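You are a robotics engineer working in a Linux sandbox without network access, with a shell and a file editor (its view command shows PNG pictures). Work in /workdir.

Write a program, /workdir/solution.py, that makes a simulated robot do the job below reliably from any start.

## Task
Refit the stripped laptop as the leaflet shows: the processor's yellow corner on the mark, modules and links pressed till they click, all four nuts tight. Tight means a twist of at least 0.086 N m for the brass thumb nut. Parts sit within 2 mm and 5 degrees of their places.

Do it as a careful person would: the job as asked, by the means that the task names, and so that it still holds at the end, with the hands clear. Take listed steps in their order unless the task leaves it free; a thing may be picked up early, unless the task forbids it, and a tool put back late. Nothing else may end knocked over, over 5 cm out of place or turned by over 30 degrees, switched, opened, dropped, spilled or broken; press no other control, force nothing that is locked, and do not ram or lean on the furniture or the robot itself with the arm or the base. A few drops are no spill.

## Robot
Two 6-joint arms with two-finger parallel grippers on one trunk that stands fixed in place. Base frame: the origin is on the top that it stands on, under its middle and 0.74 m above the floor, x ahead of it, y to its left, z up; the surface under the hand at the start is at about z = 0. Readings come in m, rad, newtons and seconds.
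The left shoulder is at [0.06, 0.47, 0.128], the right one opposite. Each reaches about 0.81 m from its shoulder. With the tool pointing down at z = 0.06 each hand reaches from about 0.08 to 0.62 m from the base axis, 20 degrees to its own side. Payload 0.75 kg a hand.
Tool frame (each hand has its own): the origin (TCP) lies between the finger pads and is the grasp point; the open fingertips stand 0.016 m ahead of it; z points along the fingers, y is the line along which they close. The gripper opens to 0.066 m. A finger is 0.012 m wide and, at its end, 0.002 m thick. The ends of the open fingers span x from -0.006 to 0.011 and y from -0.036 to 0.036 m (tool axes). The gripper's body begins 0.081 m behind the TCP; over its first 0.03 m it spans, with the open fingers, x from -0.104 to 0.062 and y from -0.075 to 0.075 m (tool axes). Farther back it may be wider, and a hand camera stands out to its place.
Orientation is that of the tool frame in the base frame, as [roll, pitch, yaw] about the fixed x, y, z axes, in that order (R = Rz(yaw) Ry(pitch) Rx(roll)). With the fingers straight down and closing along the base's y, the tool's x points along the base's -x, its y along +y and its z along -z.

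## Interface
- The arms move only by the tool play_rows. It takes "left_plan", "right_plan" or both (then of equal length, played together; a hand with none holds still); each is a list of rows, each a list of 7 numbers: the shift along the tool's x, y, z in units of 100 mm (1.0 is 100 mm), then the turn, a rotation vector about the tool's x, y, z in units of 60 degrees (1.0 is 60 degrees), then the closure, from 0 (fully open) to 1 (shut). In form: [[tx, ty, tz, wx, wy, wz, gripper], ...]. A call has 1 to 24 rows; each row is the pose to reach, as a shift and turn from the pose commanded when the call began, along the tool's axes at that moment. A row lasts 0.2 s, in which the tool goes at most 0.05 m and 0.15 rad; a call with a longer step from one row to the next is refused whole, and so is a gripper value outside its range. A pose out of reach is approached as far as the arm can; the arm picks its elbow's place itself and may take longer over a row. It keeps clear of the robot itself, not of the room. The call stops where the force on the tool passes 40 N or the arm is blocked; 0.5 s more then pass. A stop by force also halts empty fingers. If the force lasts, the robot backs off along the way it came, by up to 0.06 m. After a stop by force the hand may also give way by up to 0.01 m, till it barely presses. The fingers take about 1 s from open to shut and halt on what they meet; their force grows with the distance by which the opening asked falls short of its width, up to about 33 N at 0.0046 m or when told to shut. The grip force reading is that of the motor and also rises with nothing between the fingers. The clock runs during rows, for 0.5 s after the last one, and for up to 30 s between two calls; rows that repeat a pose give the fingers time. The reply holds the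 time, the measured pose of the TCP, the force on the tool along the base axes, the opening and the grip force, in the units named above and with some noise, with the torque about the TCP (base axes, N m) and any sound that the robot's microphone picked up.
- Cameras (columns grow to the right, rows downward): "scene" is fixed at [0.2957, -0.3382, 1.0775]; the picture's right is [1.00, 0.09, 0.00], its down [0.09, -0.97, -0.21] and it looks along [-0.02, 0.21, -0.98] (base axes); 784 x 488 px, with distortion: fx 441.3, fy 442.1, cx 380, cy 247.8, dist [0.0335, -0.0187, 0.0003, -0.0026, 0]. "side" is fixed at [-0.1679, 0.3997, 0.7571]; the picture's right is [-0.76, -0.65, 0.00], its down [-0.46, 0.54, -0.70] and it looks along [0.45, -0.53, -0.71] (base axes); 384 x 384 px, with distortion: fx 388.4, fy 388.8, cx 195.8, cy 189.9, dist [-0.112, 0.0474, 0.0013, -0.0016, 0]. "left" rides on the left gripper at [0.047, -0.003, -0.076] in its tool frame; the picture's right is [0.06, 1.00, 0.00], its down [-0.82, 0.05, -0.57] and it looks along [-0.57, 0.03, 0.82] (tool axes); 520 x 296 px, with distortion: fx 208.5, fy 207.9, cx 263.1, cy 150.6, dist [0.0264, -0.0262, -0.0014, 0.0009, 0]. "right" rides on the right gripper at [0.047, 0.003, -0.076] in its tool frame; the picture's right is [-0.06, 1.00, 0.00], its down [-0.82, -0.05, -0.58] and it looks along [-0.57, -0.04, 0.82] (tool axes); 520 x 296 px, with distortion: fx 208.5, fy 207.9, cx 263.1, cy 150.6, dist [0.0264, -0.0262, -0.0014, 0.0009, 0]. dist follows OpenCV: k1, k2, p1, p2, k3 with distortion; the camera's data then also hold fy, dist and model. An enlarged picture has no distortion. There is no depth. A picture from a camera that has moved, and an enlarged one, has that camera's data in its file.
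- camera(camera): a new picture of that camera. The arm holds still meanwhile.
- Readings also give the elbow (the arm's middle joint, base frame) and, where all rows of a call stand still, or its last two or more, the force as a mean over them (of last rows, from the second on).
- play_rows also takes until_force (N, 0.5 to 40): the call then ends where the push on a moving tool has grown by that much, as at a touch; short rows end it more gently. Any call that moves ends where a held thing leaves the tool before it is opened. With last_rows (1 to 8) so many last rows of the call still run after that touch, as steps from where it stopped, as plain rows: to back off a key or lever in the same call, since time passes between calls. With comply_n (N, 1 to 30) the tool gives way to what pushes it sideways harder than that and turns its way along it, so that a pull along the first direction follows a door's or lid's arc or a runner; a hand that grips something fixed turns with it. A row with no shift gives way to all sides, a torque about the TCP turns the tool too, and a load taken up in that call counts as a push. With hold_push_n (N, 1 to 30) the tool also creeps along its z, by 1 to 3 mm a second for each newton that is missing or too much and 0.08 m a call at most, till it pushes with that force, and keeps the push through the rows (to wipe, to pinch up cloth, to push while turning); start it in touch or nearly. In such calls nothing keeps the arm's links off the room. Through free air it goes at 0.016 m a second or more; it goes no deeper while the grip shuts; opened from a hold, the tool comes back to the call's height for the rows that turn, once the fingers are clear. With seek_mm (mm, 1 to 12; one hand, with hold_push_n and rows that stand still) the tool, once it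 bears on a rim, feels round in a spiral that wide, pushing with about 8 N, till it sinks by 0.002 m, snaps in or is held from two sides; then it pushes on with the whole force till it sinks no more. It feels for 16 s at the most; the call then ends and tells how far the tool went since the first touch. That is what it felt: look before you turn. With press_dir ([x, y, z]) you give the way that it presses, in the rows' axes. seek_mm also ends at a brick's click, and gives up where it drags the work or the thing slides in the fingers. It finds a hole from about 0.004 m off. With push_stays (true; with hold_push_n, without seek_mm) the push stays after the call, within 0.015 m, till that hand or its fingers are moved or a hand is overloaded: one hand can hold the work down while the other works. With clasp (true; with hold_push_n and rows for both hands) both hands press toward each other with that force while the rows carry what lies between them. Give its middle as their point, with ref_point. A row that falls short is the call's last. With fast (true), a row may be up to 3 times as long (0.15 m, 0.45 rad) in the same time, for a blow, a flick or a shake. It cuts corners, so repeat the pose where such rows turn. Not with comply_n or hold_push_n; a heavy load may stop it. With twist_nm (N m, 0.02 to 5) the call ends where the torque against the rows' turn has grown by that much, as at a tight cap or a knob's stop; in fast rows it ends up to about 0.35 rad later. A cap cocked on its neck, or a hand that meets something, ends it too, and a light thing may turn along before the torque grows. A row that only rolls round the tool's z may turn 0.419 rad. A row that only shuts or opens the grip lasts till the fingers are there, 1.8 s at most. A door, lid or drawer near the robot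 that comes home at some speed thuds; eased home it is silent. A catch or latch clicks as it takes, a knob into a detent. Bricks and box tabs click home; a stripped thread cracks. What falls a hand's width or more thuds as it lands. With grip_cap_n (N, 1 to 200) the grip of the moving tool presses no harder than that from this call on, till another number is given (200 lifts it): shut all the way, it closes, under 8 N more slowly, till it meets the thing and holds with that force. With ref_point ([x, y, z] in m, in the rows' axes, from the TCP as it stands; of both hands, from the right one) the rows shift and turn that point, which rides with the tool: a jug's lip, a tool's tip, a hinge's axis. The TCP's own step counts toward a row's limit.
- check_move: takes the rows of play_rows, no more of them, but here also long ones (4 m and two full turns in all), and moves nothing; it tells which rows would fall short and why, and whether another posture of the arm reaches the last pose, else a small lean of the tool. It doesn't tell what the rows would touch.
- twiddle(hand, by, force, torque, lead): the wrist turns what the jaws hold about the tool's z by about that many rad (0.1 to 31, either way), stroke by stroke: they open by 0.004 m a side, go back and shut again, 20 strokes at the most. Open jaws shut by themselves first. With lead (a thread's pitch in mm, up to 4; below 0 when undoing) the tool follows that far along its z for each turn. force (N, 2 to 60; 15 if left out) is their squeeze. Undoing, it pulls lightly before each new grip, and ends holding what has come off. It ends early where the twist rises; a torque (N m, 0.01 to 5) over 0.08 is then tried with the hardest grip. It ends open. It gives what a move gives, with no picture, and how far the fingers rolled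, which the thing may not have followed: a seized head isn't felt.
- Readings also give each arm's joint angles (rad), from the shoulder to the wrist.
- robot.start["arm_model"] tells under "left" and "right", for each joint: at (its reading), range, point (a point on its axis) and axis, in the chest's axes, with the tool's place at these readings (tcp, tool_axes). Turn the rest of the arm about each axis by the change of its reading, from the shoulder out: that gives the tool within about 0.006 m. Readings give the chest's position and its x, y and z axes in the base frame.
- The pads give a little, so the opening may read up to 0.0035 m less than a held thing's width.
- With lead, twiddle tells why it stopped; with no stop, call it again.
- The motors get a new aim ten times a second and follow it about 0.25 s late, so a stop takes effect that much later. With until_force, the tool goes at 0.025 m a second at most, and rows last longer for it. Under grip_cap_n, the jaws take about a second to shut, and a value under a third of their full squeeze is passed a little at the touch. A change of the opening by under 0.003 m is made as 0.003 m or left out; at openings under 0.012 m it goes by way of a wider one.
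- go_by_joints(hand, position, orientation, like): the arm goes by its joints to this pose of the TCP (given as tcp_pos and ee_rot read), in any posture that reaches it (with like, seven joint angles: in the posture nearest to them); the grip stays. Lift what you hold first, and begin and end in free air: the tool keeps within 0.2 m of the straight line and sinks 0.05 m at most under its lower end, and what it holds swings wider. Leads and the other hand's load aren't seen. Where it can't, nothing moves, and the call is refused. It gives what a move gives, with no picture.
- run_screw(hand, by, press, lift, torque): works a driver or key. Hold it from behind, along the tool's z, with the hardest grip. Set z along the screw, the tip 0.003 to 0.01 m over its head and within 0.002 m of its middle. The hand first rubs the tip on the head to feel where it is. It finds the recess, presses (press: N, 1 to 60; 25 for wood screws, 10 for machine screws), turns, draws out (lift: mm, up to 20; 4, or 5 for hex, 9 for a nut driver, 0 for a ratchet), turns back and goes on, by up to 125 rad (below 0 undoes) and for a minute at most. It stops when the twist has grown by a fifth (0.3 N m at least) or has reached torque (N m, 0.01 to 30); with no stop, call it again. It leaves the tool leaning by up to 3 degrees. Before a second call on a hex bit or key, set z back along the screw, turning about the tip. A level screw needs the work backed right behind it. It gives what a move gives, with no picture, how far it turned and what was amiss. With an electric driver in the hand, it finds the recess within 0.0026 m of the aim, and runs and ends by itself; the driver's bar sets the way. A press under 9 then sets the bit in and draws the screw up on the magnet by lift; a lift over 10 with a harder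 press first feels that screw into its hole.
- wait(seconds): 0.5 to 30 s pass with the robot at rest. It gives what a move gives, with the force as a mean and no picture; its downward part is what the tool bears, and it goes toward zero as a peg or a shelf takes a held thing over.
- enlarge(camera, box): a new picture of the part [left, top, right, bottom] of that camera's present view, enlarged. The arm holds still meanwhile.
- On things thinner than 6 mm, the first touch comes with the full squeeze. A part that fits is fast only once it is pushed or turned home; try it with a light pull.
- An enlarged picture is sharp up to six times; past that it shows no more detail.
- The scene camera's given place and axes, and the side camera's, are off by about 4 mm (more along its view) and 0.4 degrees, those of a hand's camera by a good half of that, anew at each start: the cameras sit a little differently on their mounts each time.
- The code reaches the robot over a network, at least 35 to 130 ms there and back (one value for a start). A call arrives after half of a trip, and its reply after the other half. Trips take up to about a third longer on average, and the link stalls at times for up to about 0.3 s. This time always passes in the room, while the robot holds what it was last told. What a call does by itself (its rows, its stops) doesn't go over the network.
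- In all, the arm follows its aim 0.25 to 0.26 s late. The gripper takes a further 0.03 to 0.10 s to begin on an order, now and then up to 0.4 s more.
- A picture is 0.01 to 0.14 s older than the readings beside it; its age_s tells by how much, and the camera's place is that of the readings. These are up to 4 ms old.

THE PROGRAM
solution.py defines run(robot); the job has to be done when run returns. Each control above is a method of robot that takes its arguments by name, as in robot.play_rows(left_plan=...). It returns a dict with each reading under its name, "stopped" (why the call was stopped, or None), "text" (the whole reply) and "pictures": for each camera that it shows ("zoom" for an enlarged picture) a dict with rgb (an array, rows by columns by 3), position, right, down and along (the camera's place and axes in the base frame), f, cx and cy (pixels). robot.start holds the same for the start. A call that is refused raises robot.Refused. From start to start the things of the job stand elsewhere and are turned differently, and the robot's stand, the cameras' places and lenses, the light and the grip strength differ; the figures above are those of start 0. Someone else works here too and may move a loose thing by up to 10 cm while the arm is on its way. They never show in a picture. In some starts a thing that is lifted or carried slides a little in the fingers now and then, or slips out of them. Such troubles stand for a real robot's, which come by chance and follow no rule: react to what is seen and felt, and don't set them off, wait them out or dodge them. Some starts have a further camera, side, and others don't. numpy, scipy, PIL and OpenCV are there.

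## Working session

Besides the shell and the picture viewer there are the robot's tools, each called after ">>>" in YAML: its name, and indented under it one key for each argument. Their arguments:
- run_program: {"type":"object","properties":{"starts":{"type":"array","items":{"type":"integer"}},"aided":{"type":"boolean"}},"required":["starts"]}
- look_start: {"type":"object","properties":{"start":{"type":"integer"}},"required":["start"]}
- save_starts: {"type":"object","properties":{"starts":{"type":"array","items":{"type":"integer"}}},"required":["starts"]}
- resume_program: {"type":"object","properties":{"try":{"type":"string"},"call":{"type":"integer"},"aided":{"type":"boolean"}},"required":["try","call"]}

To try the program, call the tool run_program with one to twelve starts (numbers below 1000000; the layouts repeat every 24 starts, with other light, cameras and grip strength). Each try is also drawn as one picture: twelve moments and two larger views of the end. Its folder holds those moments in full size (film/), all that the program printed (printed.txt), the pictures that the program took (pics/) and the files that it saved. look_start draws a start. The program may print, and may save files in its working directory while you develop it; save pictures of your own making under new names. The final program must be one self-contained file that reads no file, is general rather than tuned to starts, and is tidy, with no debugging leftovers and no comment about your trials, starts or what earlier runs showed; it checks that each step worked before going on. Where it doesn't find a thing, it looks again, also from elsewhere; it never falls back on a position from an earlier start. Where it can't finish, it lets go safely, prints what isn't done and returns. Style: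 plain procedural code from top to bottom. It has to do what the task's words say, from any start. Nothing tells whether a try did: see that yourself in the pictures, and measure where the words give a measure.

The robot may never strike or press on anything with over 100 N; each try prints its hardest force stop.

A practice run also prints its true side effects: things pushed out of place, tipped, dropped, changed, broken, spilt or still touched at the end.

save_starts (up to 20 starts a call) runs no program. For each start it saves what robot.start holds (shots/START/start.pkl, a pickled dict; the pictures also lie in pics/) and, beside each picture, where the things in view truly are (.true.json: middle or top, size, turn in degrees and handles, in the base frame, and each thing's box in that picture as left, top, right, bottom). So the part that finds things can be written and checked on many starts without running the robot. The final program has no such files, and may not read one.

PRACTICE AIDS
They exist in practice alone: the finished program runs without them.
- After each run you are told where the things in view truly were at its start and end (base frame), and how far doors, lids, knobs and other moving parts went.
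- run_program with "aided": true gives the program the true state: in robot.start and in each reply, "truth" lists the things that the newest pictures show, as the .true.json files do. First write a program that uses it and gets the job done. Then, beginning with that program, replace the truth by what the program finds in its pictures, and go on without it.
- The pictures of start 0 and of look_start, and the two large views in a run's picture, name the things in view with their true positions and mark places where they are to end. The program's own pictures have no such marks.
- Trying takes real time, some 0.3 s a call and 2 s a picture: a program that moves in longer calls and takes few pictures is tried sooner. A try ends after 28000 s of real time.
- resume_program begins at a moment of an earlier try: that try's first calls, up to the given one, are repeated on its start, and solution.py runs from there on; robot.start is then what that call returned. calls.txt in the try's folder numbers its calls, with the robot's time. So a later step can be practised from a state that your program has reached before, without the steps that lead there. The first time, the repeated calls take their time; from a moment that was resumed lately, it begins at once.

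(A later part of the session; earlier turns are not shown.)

```bash
cd /workdir && wc -l src/*.py && cat src/a_vision.py src/b_models.py
```

```text
  334 src/a_vision.py
  181 src/b_models.py
  214 src/c_arm.py
  163 src/d_seeing.py
  244 src/e_planning.py
  116 src/f_finding.py
  371 src/g_job.py
 1623 total
from contextlib import suppress

import cv2
import numpy as np
from scipy import fft
from scipy.spatial.transform import Rotation

MM = 0.001
DEG = np.pi / 180


# ------------------------------------------------------------------ poses

def pose(place=(0, 0, 0), turn=(0, 0, 0)):
    """A 4 x 4 pose from a place and a rotation vector or matrix."""
    out = np.eye(4)
    turn = np.asarray(turn, float)
    out[:3, :3] = turn if turn.ndim == 2 else cv2.Rodrigues(turn)[0]
    out[:3, 3] = place
    return out


def inverse(a):
    return pose(-a[:3, :3].T @ a[:3, 3], a[:3, :3].T)


def carry(a, points):
    return np.asarray(points, float) @ a[:3, :3].T + a[:3, 3]


def turn_of(a):
    return Rotation.from_matrix(a[:3, :3]).as_rotvec()


def gap(a, b):
    """Shift and turn that lead from pose a to pose b, in a's axes."""
    between = inverse(a) @ b
    return np.r_[between[:3, 3], turn_of(between)]


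def heading(a):
    return np.arctan2(a[1, 0] - a[0, 1], a[0, 0] + a[1, 1])


def tilt_of(a):
    return np.arccos(np.clip(a[2, 2], -1, 1))


def norm(v):
    return float(np.linalg.norm(v))


# ------------------------------------------------------------------ shapes

def box(u, v, wide, deep, corner=0.0):
    """Outline of a rectangle, with round corners if asked."""
    arc = np.linspace(0, np.pi / 2, 4) if corner else np.zeros(1)
    points = []
    for k, (a, b) in enumerate([(1, 1), (-1, 1), (-1, -1), (1, -1)]):
        middle = np.array([u + a * (wide / 2 - corner), v + b * (deep / 2 - corner)])
        points += [middle + corner * np.array([np.cos(t), np.sin(t)]) for t in arc + k * np.pi / 2]
    return np.array(points)


def disc(u, v, radius, deep=None, start=0, end=360):
    """Outline of a circle or ellipse, or a stretch of it."""
    t = np.radians(np.arange(start, min(end + 1, start + 360), 7.5))
    return np.c_[u + radius * np.cos(t), v + (deep or radius) * np.sin(t)]


def shape(prisms, spacing=1.0, ground=(135, 140, 150, 1)):
    """A model from (outline, foot, top, colour) prisms in mm, with points spaced along its edges.

    A colour with a fourth number is that of a shiny face or an unknown ground, which may look like anything."""
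    walls, samples, colours = [], [], []
    for k, (outline, foot, top, colour) in enumerate(sorted(prisms, key=lambda p: p[2])):
        ring = np.pad(np.r_[outline, outline[:1]], [(0, 0), (0, 3 - len(outline[0]))]).astype(float)
        run = np.r_[0, np.cumsum(np.linalg.norm(np.diff(ring, axis=0), axis=1))]
        count = max(6, round(run[-1] / spacing))
        along = (np.arange(count) + 0.5) * run[-1] / count
        side = np.searchsorted(run, along) - 1
        way = (ring[side + 1] - ring[side]) / (run[side + 1] - run[side])[:, None]
        spot = ring[side] + way * (along - run[side])[:, None]
        for level, face in [(top, 2 * k)] + [(foot, 2 * k + 1)] * int(top > foot):
            samples.append(np.c_[(spot + [0, 0, level]) * MM, way, np.full((count, 2), [face, (top - foot) * MM])])
        cuts = np.unique(np.r_[run[:-1], np.arange(0, run[-1] - 1, 20.0)])
        fine = np.array([np.interp(cuts, run, axis) for axis in ring.T]).T
        onward = np.roll(fine, -1, axis=0)
        walls.append(np.stack([fine + [0, 0, top], onward + [0, 0, top], onward + [0, 0, foot], fine + [0, 0, foot]], 1))
        colours += [colour, [0.55 * c for c in colour]]
    colours.append(ground)
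    samples, ends, walls = np.vstack(samples), np.cumsum([len(wall) for wall in walls]), np.vstack(walls) * MM
    return {"walls": walls, "runs": list(zip(np.r_[0, ends[:-1]], ends)), "low": walls.min(axis=(0, 1)),
            "high": walls.max(axis=(0, 1)), "points": samples[:, :3], "ways": samples[:, 3:6],
            "faces": samples[:, 6].astype(int), "drops": samples[:, 7:], "colours": np.array([c[:3] for c in colours], float),
            "shiny": np.array([len(c) > 3 for c in colours])}


# ------------------------------------------------------------------ pictures

def as_view(picture):
    """A picture without distortion, with its camera's pose."""
    axes = np.array([picture["right"], picture["down"], picture["along"]], float).T
    return {"rgb": np.asarray(picture["rgb"], np.float32), "f": float(picture["f"]),
            "centre": np.array([picture["cx"], picture["cy"]], float) - 0.5,
            "pose": pose(picture["position"], Rotation.from_matrix(axes).as_matrix())}


def shrunk(view, times):
    if times <= 1:
        return view
    rgb = view["rgb"][:view["rgb"].shape[0] // times * times, :view["rgb"].shape[1] // times * times]
    rgb = cv2.resize(rgb, None, fx=1 / times, fy=1 / times, interpolation=cv2.INTER_AREA)
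    return dict(view, rgb=rgb, f=view["f"] / times, centre=(view["centre"] + 0.5) / times - 0.5)


def pixels(view, seen):
    """Pixels of points given in the camera's frame."""
    return seen[..., :2] / np.maximum(seen[..., 2:], 0.004) * view["f"] + view["centre"]


def project(view, points):
    return pixels(view, carry(inverse(view["pose"]), points))


def sample(image, where, outside=0):
    where = np.asarray(where, np.float32)
    return cv2.remap(image, where[..., 0], where[..., 1], cv2.INTER_LINEAR, borderValue=outside)


def fill(canvas, outlines, value):
    cv2.fillPoly(canvas, (outlines * 16 + 0.5).astype(np.int32), value, shift=4)


def paint(view, model, place, canvas=None, value=None):
    """Which face of the model each pixel shows (-1: none); with value, its silhouette in that value."""
    if canvas is None:
        canvas = np.full(view["rgb"].shape[:2], -1, np.int16)
    seen = carry(inverse(view["pose"]) @ place, model["walls"])
    walls = np.clip(pixels(view, seen), -8000, 8000)
    along, drop = walls[:, 1] - walls[:, 0], walls[:, 3] - walls[:, 0]
    facing = along[:, 0] * drop[:, 1] > along[:, 1] * drop[:, 0]
    shown = (seen[:, 0, 2] > 0.004) & (walls.max(axis=1) > -200).all(axis=1)
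    for k, (first, last) in enumerate(model["runs"]):
        if shown[first:last].any():
            if facing[first:last].any():
                fill(canvas, walls[first:last][facing[first:last]], 2 * k + 1 if value is None else value)
            fill(canvas, walls[None, first:last, 0], 2 * k if value is None else value)
    return canvas


def hidden_pixels(view, covers):
    """Where the fingers, or the given (model, pose) pairs, are in the way."""
    hidden = np.zeros(view["rgb"].shape[:2], np.int16)
    for other, other_place in covers:
        paint(view, other, other_place, hidden, 1)
    for points in view.get("blind", ()):
        fill(hidden, cv2.convexHull(pixels(view, points).astype(np.float32))[None, :, 0], 1)
    return cv2.dilate(hidden, np.ones((7, 7), np.uint8)) > 0


def visible_edges(view, model, place, covers):
    """The model's edge points that the view should show, with the faces on both sides of each."""
    faces = paint(view, model, place)
    faces[hidden_pixels(view, covers)] = -2
    seen_from = inverse(view["pose"]) @ place
    seen = carry(seen_from, model["points"])
    spot = pixels(view, seen)
    way = pixels(view, seen + 1e-4 * model["ways"] @ seen_from[:3, :3].T) - spot
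    out = np.c_[-way[:, 1], way[:, 0]] / (np.linalg.norm(way, axis=1, keepdims=True) + 1e-12)
    keep = np.flatnonzero((seen[:, 2] > 0.02) & (spot > 4).all(axis=1)
                          & (spot < np.array(faces.shape[::-1]) - 5).all(axis=1))

    def face_at(offset):
        at = np.round(spot[keep] + offset * out[keep]).astype(int)
        return faces[at[:, 1], at[:, 0]]

    own = model["faces"][keep]
    top = own - own % 2
    wall = np.einsum("mi,mi->m", pixels(view, seen - model["drops"] * seen_from[:3, 2]) - spot, out)[keep]
    inner, outer, beyond = face_at(-1.7), face_at(1.7), face_at(3.0)
    good = np.where(own == top, (wall < 0.3) | (wall > 3), wall >= 0.3) & ((inner == own) | (inner == top))
    good &= (outer != own) & (outer != top) & (outer != -2) & (beyond != -2)
    return keep[good], spot[keep[good]], out[keep[good]], inner[good], outer[good]


def edge_matches(view, model, place, covers, reach):
    """For each visible edge point: where across the edge the picture has steps, and how well each suits."""
    index, spot, out, inner, outer = visible_edges(view, model, place, covers)
    colours = np.log(model["colours"] + 12)
    step = colours[inner] - colours[outer]
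    size = np.linalg.norm(step, axis=1)
    known = ~model["shiny"][inner] & ~model["shiny"][outer]
    use = np.flatnonzero(~known | (size > 0.3))
    use = use[np.linspace(0, len(use) - 1, min(len(use), 900)).astype(int)]
    if len(use) < 6:
        return None
    index, spot, out, inner, outer, step, size, known = [a[use] for a in (index, spot, out, inner, outer, step, size, known)]
    offsets = np.arange(-reach - 2, reach + 2.1, 0.5)
    line = spot[:, None] + offsets[None, :, None] * out[:, None]
    aside = np.c_[-out[:, 1], out[:, 0]][:, None]
    profile = sum(sample(view["rgb"], line + k * aside) for k in (-1, 0, 1)) / 3
    inside = ((line >= 0) & (line <= np.array(view["rgb"].shape[1::-1]) - 1)).all(axis=2)
    slope = np.linalg.norm(profile[:, 1:-3] + profile[:, :-4] - profile[:, 3:-1] - profile[:, 4:], axis=2)
    before, here, after = slope[:, 1:-3], slope[:, 2:-2], slope[:, 3:-1]
    peak = (here > before) & (here >= after) & inside[:, :-8] & inside[:, 8:]
    shift = offsets[4:-4] + 0.25 * (after - before) / np.maximum(2 * here - before - after, 1e-6) * peak
    found = np.log(profile[:, :-8] + 12) - np.log(profile[:, 8:] + 12)
    strength = np.linalg.norm(found, axis=2)
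    agree = np.einsum("mlc,mc->ml", found, step / (size[:, None] + 1e-9)) / (strength + 1e-9)
    wanted = np.where(known, np.clip(0.45 * size, 0.15, 1.0), 0.35)[:, None]
    suits = np.clip(strength / wanted - 0.25, 0, 1) * np.where(known[:, None], np.clip(agree, 0, 1) ** 3, 0.8) * peak
    weight = np.where(inner % 2 == 1, 0.3, np.where(outer == inner + 1, 0.5, 1.0))
    return {"view": view, "index": index, "points": model["points"][index], "spot": spot, "out": out,
            "shift": shift, "suits": suits, "weight": weight}


def edge_terms(match, place, spread):
    """Residuals in pixels, their weights and their derivatives by a shift and turn in the model's axes."""
    view = match["view"]
    seen_from = inverse(view["pose"]) @ place
    seen = carry(seen_from, match["points"])
    moved = np.einsum("mi,mi->m", pixels(view, seen) - match["spot"], match["out"])
    off = match["shift"] - moved[:, None]
    score = match["suits"] / (1 + (off / spread) ** 2) ** 2
    best = (np.arange(len(off)), score.argmax(axis=1))
    pull = np.c_[match["out"], -np.einsum("mi,mi->m", match["out"], seen[:, :2]) / seen[:, 2]] * view["f"] / seen[:, 2:]
    pull = pull @ seen_from[:3, :3]
    return off[best], score[best] * match["weight"], np.c_[pull, np.cross(match["points"], pull)]


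def fit(views, model, guess, doubt, search, covers=(), prior=None):
    """Fit the model's edges to the views.

    doubt: how far the pose may be from prior (else from guess), as shifts and turns in the model's axes,
    or as their covariance.
    search: how far (m) an edge may lie from where the guess puts it.
    Returns the pose, the share of the edges that were found, and the pose's information matrix."""
    place, prior = guess, guess if prior is None else prior
    stiffness = np.linalg.inv(doubt if np.ndim(doubt) == 2 else np.diag(np.square(doubt)))
    share, knowledge = 0.0, np.zeros((6, 6))
    for reach_m in [search / 2.2 ** k for k in range(4) if search / 2.2 ** k > 0.5 * MM] + [0.0, 0.0]:
        matches = []
        for view in views:
            distance = max(0.08, min(view["pose"][2, 3] / 0.8, norm(view["pose"][:3, 3] - place[:3, 3])))
            reach = max(2.5, reach_m * view["f"] / distance)
            times = int(np.ceil(reach / 9))
            match = edge_matches(shrunk(view, times), model, place, covers, np.ceil(reach / times))
            if match:
                matches.append((match, reach / times))
        if not matches:
            return guess, 0.0, np.zeros((6, 6))
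        for narrowing in (1.0, 0.7, 0.5, 0.35, 0.25, 0.25):
            knowledge, drive, hits, total = np.zeros((6, 6)), np.zeros(6), 0.0, 0.0
            for match, reach in matches:
                spread = max(0.8, reach * narrowing)
                off, weight, slope = edge_terms(match, place, spread)
                hits += (np.minimum(2 * weight, match["weight"])).sum()
                total += match["weight"].sum()
                weight = weight / spread ** 2 * min(1.0, 300 / len(off))
                knowledge += slope.T @ (slope * weight[:, None])
                drive += slope.T @ (off * weight)
            change = np.linalg.solve(knowledge + stiffness, drive + stiffness @ gap(place, prior))
            place = place @ pose(change[:3], change[3:])
            share = hits / (total + 10)
    return place, share, knowledge


def plan_view(view, middle, reach, grain):
    """The view as seen on the level plane through middle, up to reach (x, y) from it, at grain metres a pixel."""
    half = np.ceil(np.asarray(reach) / grain).astype(int)
    eye = view["pose"][:3, 3]
    plan = {"pose": pose(eye, np.diag([1.0, -1.0, -1.0])), "f": (eye[2] - middle[2]) / grain,
            "centre": half + (eye[:2] - middle[:2]) * [1, -1] / grain}
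    columns, rows = np.meshgrid(np.arange(-half[0], half[0] + 1), np.arange(-half[1], half[1] + 1))
    plan["ground"] = middle + np.stack([columns, -rows, 0 * rows], axis=-1) * grain
    source = shrunk(view, int(grain * view["f"] / norm(eye - middle)))
    where = project(source, plan["ground"])
    plan["rgb"] = sample(source["rgb"], where)
    plan["shown"] = ((where > 0) & (where < np.array(source["rgb"].shape[1::-1]) - 1)).all(axis=2)
    return plan


def tints(rgb):
    """Two hue channels and a weak brightness channel."""
    red, green, blue = np.moveaxis(np.log(np.asarray(rgb, np.float32) + 15), -1, 0)
    return np.stack([red - green, blue - green, (red + green + blue) * 0.17], axis=-1)


def ridges(rgb):
    """The direction of edges as a doubled angle, with a strength that saturates."""
    logs = np.log(rgb + 15)
    across, down = cv2.Sobel(logs, -1, 1, 0, scale=1 / 4), cv2.Sobel(logs, -1, 0, 1, scale=1 / 4)
    doubled = np.stack([(across ** 2 - down ** 2).sum(axis=2), 2 * (across * down).sum(axis=2)], axis=-1)
    return doubled / (np.linalg.norm(doubled, axis=2, keepdims=True) + 0.12)


def likely_places(view, model, rest, reach, turns, count, fineness):
    """Poses near rest, turned about the vertical, at which the view looks like the model; the likeliest first."""
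    size = model["high"] - model["low"]
    grain = max(norm(size[:2]) / fineness, 0.7 * MM)
    corners = carry(pose(turn=rest[:3, :3]), [model["low"], model["high"]])
    middle = rest[:3, 3] + [0, 0, corners[:, 2].max()]
    half = int(0.5 * (norm(size) + 2 * norm((model["high"] + model["low"])[:2] / 2)) / grain) + 2
    plan = plan_view(view, middle, np.asarray(reach) * np.ones(2) + half * grain, grain)
    if not plan["shown"].any():
        return []
    shown = cv2.erode(plan["shown"].astype(np.uint8), np.ones((3, 3), np.uint8))[..., None]
    tint, padded = tints(plan["rgb"]), [fft.next_fast_len(length, True) for length in shown.shape[:2]]
    spectrum = fft.rfft2(np.dstack([ridges(plan["rgb"]) * shown, tint, (tint ** 2).sum(axis=2)]), padded, (0, 1))
    offset = plan["centre"] - np.array(shown.shape[1::-1]) // 2 + half
    stamp = {"pose": plan["pose"], "f": plan["f"] * 2, "centre": offset * 2 + 0.5, "rgb": np.zeros((4 * half + 2,) * 2)}
    palette = model["colours"].astype(np.float32)
    best, best_turn = -9.0, 0.0
    for turn in turns:
        faces = paint(stamp, model, pose(rest[:3, 3], Rotation.from_rotvec([0, 0, turn]).as_matrix() @ rest[:3, :3]))
        rgb = cv2.resize(palette[faces], None, fx=0.5, fy=0.5, interpolation=cv2.INTER_AREA)
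        body = cv2.resize((faces >= 0).astype(np.float32), None, fx=0.5, fy=0.5, interpolation=cv2.INTER_AREA) ** 4
        body = (body / body.sum())[..., None]
        outline, wanted = ridges(rgb), tints(rgb)
        template = np.dstack([outline / np.linalg.norm(outline, axis=2).sum(), -2 * wanted * body, body])
        product = np.add.reduceat(spectrum * fft.rfft2(template, padded, (0, 1)).conj(), [0, 2], axis=2)
        sums = fft.irfft2(product, padded, (0, 1))[:len(shown) - 2 * half, :shown.shape[1] - 2 * half]
        score = sums[..., 0] - 0.8 * np.sqrt(np.maximum(sums[..., 1] + (wanted ** 2 * body).sum(), 0) + 0.03)
        best, best_turn = np.maximum(score, best), np.where(score > best, turn, best_turn)
    best[shown[half:-half, half:-half, 0] == 0] = -9.0
    places = []
    while len(places) < count and best.max() > -0.3:
        row, column = np.unravel_index(best.argmax(), best.shape)
        turn = Rotation.from_rotvec([0, 0, best_turn[row, column]]).as_matrix()
        at = np.r_[plan["ground"][row + half, column + half, :2], rest[2, 3]]
        places.append((pose(at, turn @ rest[:3, :3]), float(best.max())))
        cv2.circle(best, (int(column), int(row)), max(2, int(0.7 * size[:2].min() / grain)), -9.0, -1)
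    return places


# ------------------------------------------------------------------ what the things look like
# Lengths are in mm. u runs to the right and v away from the reader of the leaflet; a part's foot is at height 0.

GREY, DARK, BLACK, WHITE = (115, 116, 124), (58, 60, 64), (30, 30, 33), (200, 198, 195)
GREEN, RED, BLUE, YELLOW, COPPER = (38, 86, 62), (180, 52, 50), (45, 90, 160), (200, 165, 40), (145, 78, 38)
STEEL, BRASS = (140, 140, 150, 1), (180, 140, 50, 1)
FLOOR, BOARD, RIM, SOCKET, BOSS, NUT_FOOT, STUD_TIP = 17.0, 19.5, 21.9, 22.6, 26.6, 29.8, 36.6
SINK_STUDS, BATTERY_STUDS = [(33, 46), (-33, 46)], [(101, -70), (-101, -70)]


def decal(outline, height, colour, layer=1):
    return outline, height + 0.02 * layer, height + 0.02 * layer, colour


def ear(u, v, radius, hole, foot, top, colour):
    return [(disc(u, v, radius), foot, top, colour), decal(disc(u, v, hole), top, STEEL)]


def socket(outline, foot, colour):
    return [(outline, foot, SOCKET, BLACK), decal(outline, SOCKET, colour)]


def mat_prisms():
    return [(box(0, 46, 860, 330, 8), 0, 8, WHITE)]


def laptop_prisms():
    outer, inner = box(0, 0, 329.8, 227.8, 8.5), box(0, 0, 324.1, 222.1, 5.8)
    board = [(84, 110), (-84, 110), (-84, 30), (-161, 30), (-161, -38), (-12, -38), (-12, -31), (96, -31), (96, 30),
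             (84, 30)]
    prisms = [(outer, FLOOR, FLOOR, GREY), (np.r_[outer, outer[:1], inner[:1], inner[::-1]], FLOOR, RIM, DARK),
              (np.array(board), FLOOR, BOARD, GREEN), *socket(box(0, -23, 22, 12), BOARD, RED),
              *socket(box(89, 10, 12, 14), BOARD, YELLOW), *socket(box(120, -31, 30, 22), FLOOR, WHITE),
              *socket(box(0, 62, 37.5, 37.5), BOARD, WHITE)]
    for side in (-1, 1):
        prisms += [decal(disc(120 * side, 66, 27), FLOOR, DARK), decal(box(138 * side, -76, 34, 58, 3), FLOOR, DARK),
                   *socket(box(40 * side, 11, 68, 30), BOARD, WHITE), *socket(box(-119, 19 * side - 4, 78, 22), BOARD, WHITE)]
        prisms += [(box(u * side, 44, 7.8, 7.8, 1), BOARD, 22.4, (85, 85, 88)) for u in (54, 66)]
    for u, v in SINK_STUDS + BATTERY_STUDS:
        prisms += [(disc(u, v, 4), BOARD if v > 0 else FLOOR, BOSS, STEEL), (disc(u, v, 1.8), BOSS, 35.0, STEEL)]
    return prisms


def laptop_shape(prisms):
    """The laptop's model, without the inner edge of its rim: that is lost in a shadow whose border looks like it."""
    model = shape(prisms, 1.5, (150, 155, 160))
    u, v, height = np.abs(model["points"].T) / MM
    keep = ~np.isclose(height, RIM) | (u > 162.5) | (v > 111.5)
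    return dict(model, **{key: model[key][keep] for key in ("points", "ways", "faces", "drops")})


def speaker_prisms(side, mark):
    return [(box(0, 0, 33.7, 57.5, 2.6), 0, 12, DARK), decal(box(0, 26.5, 26, 2.8), 12, mark),
            decal(disc(0, -11.2, 14.6), 12, (85, 87, 82)), decal(disc(0, -11.2, 11.5), 12, (35, 35, 38, 1), 2),
            decal(disc(0, 16, 12.5, 8.8), 12, (35, 35, 38, 1)),
            *ear(8 * side, 33, 4.6, 2, 0, 3.1, mark), *ear(-21 * side, -24, 4.6, 2, 0, 3.1, mark)]


def fan_prisms():
    return [(np.r_[[(28, 31), (-28, 31)], disc(0, 0, 28, start=180)], 0, 12, STEEL), decal(disc(0, 0, 20), 12, BLACK),
            *ear(27, -22, 5, 2, 0, 3.1, (42, 42, 45)), *ear(-27, -22, 5, 2, 0, 3.1, (42, 42, 45))]


def port_prisms():
    return [(box(0, 0, 58, 34, 1.5), 0, 2.6, (85, 48, 135)), (box(-24, 0, 9, 14), 2.6, 5.4, YELLOW),
            (box(19, 9, 19.8, 14.3), 2.6, 9.8, STEEL), (box(19, -9, 19.8, 14.3), 2.6, 9.8, STEEL),
            *ear(13, 21, 4.8, 2, 0, 2.62, BRASS), *ear(-19, -21, 4.8, 2, 0, 2.62, BRASS)]


def processor_prisms():
    corner = np.array([(0, 0), (7.4, 0), (0, 7.4)])
    return [(box(0, 0, 37.6, 37.6), 0, 1.3, GREEN), (box(0, 0, 29.9, 29.9, 2.5), 1.3, 4.3, STEEL),
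            decal(corner - 18.4, 1.3, YELLOW), decal(corner - 14.05, 4.3, YELLOW)]


def sink_prisms():
    u = np.r_[22, np.linspace(32, 98, 13), 146]
    t = np.clip((u - 32) / 66, 0, 1)
    middle, slope = np.c_[u, 4 + 38 * t * t * (3 - 2 * t)], 38 * 6 * t * (1 - t) / 66
    aside = 4.5 * np.c_[-slope, np.ones(len(u))] / np.hypot(slope, 1)[:, None]
    pipe = np.r_[middle - aside, (middle + aside)[::-1]]
    prisms = [(box(0, 0, 44, 44, 2.8), 9.9, 12.3, COPPER), (box(0, 4, 43.6, 19.5, 2), 12.3, 18.6, (40, 41, 44)),
              (pipe, 12.3, 15.8, COPPER), ((pipe * [-1, 1])[::-1], 12.3, 15.8, COPPER)]
    for side in (-1, 1):
        prisms += [(box(119.5 * side, 42.5, 47.5, 9.6), 0, 12.2, BLACK), (box(25 * side, -16, 6, 8), 9.9, 12.35, STEEL),
                   *ear(33 * side, -16, 6.5, 2.4, 9.9, 12.4, STEEL)]
    return prisms


def radio_prisms():
    return [(box(0, 0, 30, 22), 0, 1.2, GREEN), decal(box(13, 0, 3.4, 18.7), 1.2, BRASS),
            (box(-2.2, 0, 23.9, 20.9, 1.2), 1.2, 4.9, WHITE), decal(box(-2.2, -3.9, 7.9, 7.9), 4.9, (100, 100, 100))]


def drive_prisms():
    return [(box(0, 0, 78, 22), 0, 1.2, (38, 38, 40)), decal(box(37, 0, 3.3, 18.8), 1.2, BRASS),
            (box(-3, 0, 69.3, 22), 1.2, 8, (160, 92, 35)), decal(box(-3, 0, 44.1, 7.1), 8, WHITE)]


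def memory_prisms():
    return [(box(0, 0, 68, 30), 0, 1.2, BLUE), decal(box(0, 13, 63, 3.4), 1.2, (130, 120, 110, 1)),
            (box(0, -2.3, 65.5, 24.8, 0.5), 1.2, 5.1, BLUE), decal(box(0, -2, 46, 11.1), 5.1, WHITE)]


def battery_prisms():
    prisms = [(box(0, 0, 183.2, 51.4, 1.8), 0, 13, (52, 52, 55)), decal(box(0, 0, 150.5, 40.3), 13, (175, 175, 172)),
              (box(0, 32, 22, 10), 1.6, 5.5, RED)]
    for side in (-1, 1):
        prisms += [(box(94.5 * side, 0, 7, 9.8), 10.1, 12.9, (52, 52, 55)),
                   *ear(101 * side, 0, 6.5, 2.4, 10.1, 12.95, (52, 52, 55))]
    return prisms


def link_prisms(wide, deep, colour, letter, ink):
    """A link, with the letter O of its print, which tells its ends apart."""
    u, v, radius = letter
    return [(box(0, 0, wide, deep, 1.4), 0, 8, colour), decal(disc(u, v, radius), 8, ink),
            decal(disc(u, v, radius - 0.82), 8, colour, 2)]


def nut_prisms():
    return [(disc(0, 0, 7.5), 0, 9, BRASS), decal(disc(0, 0, 2.3), 9, (50, 45, 35))]


def fingertips(opening):
    """The outline of the fingers as the hand camera sees it, before a brighter ground, in the tool's frame."""
    right = np.array([(15.0, 20.4, -24), (7.1, 2.5, 16), (7.5, 0, 16), (-2.7, 0, 16), (-17.3, 4.1, -24), (-10, 30, -24)])
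    right = right + [0, opening / MM / 2, 0]
    return shape([(box(0, 0, 2000, 2000) @ np.eye(2, 3) + [0, 0, 100], -0.01, -0.01, GREY), (right, 0, 0, BLACK),
                  (right[::-1] * [1, -1, 1], 0, 0, BLACK)], 0.4)


# Points in the tool's frame: what a finger hides from the hand camera, its tip, and the gripper's body.
FINGER_BULK = [MM * np.array([(-2.9, -0.2, 16.2), (7.8, -0.2, 16.2), (7.6, 2.7, 16.2), (-17.5, 3.7, -24), (15.5, 21, -24)]),
               MM * np.array([(-17.5, 3.7, -24), (10, 10, -6), (7, 48, -8), (-2, 68, -14), (-36, 110, -62), (-33, 2, -60)])]
FINGERTIP = MM * np.array([(x + spread * up, y + 0.45 * up * (y > 0), 16 - up) for up in (0, 6, 14)
                           for x, spread in ((-2.7, -0.36), (2.5, 0), (7.5, 0.2)) for y in (0, 2.2)])
GRIPPER_BODY = MM * np.array([(-104, 30, -95), (-104, -30, -95), (-104, 30, -135), (-104, -30, -135), (20, 75, -81),
                              (20, -75, -81), (-20, 75, -81), (-20, -75, -81), (64, 20, -76), (64, -20, -76),
                              (64, 0, -110), (0, 0, 16)])


def kind_of(prisms, seats, grips, entry, alike=(180,), pivot=(0, 0, 0), clicks=False):
    """seats: (u, v, height) in the laptop. entry: how far above its seat the part meets its pins or guides.
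    grips: (u, v, lowest and highest height of the fingertips, whether they close along u, width).
    alike: the turns about pivot after which it looks much the same."""
    return {"prisms": prisms, "model": shape(prisms, 0.6), "sole": shape([(prisms[0][0], 0, 0, GREY)], 50),
            "seats": seats, "grips": grips, "entry": entry * MM,
            "alike": np.radians(alike), "pivot": np.multiply(pivot, MM), "clicks": clicks}


def all_kinds():
    speaker_grips = [(0, v, 4, 8, True, 33.7) for v in (0, -8, 10)]
    kinds = {
        "blue speaker": kind_of(speaker_prisms(-1, BLUE), [(-138, -76, FLOOR)], speaker_grips + [(4, 0, 6, 8, False, 57.5)], 8.3),
        "red speaker": kind_of(speaker_prisms(1, RED), [(138, -76, FLOOR)], speaker_grips + [(-4, 0, 6, 8, False, 57.5)], 8.3),
        "fan": kind_of(fan_prisms(), [(-120, 66, FLOOR), (120, 66, FLOOR)],
                       [(0, 6, 4, 8, True, 56), (0, 1.5, 6, 8, False, 59)], 8.3, (90, 180, 270)),
        "port board": kind_of(port_prisms(), [(129, 10, FLOOR)], [(24, 0, 3.8, 6, False, 32.3)], 8.3),
        "processor": kind_of(processor_prisms(), [(0, 62, SOCKET)],
                             [(0, 0, 2.3, 2.5, along_u, 29.9) for along_u in (True, False)], 3, (90, 180, 270)),
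        "heat sink": kind_of(sink_prisms(), [(0, 62, FLOOR)], [(0, 4, 13.8, 15, False, 19.5)], 10, ()),
        "radio card": kind_of(radio_prisms(), [(120, -31, SOCKET)], [(-4, 0, 2.1, 2.4, False, 20.9)], 3,
                              pivot=(-2.2, 0, 0), clicks=True),
        "drive": kind_of(drive_prisms(), [(-119, 15, SOCKET), (-119, -23, SOCKET)],
                         [(u, 0, 2.5, 4.5, False, 22) for u in (-2, -15, 12)], 3, pivot=(-3, 0, 0), clicks=True),
        "memory module": kind_of(memory_prisms(), [(-40, 11, SOCKET), (40, 11, SOCKET)],
                                 [(u, -2.3, 2.3, 2.6, False, 24.8) for u in (0, -14, 14)], 3, pivot=(0, -2.2, 0), clicks=True),
        "battery": kind_of(battery_prisms(), [(0, -70, FLOOR)], [(0, 0, 7, 9, False, 51.4)], 10),
        "red link": kind_of(link_prisms(22, 25, RED, (0, -4.2, 1.8), WHITE), [(0, -29, SOCKET)],
                            [(0, 0, 2.5, 4.5, True, 22), (0, 0, 2.5, 4.5, False, 25)], 3, (90, 180, 270), clicks=True),
        "yellow link": kind_of(link_prisms(28, 14, YELLOW, (-4.2, 0, 2.2), BLACK), [(96, 10, SOCKET)],
                               [(0, 0, 2.5, 4.5, False, 14), (0, 0, 2.5, 4.5, True, 28)], 3, clicks=True),
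        "nut": kind_of(nut_prisms(), [(u, v, STUD_TIP) for u, v in SINK_STUDS + BATTERY_STUDS],
                       [(0, 0, 3, 5.5, False, 15)], 0, ()),
        "toppled nut": kind_of([decal(box(0, 0, 9.5, 15.4), 7.5, BRASS)], [], [(0, 0, 5, 7, False, 15)], 0, (90,))}
    for name, kind in kinds.items():
        kind.update(name=name.replace("toppled ", ""), round=name == "nut", toppled=name == "toppled nut")
    return kinds
```

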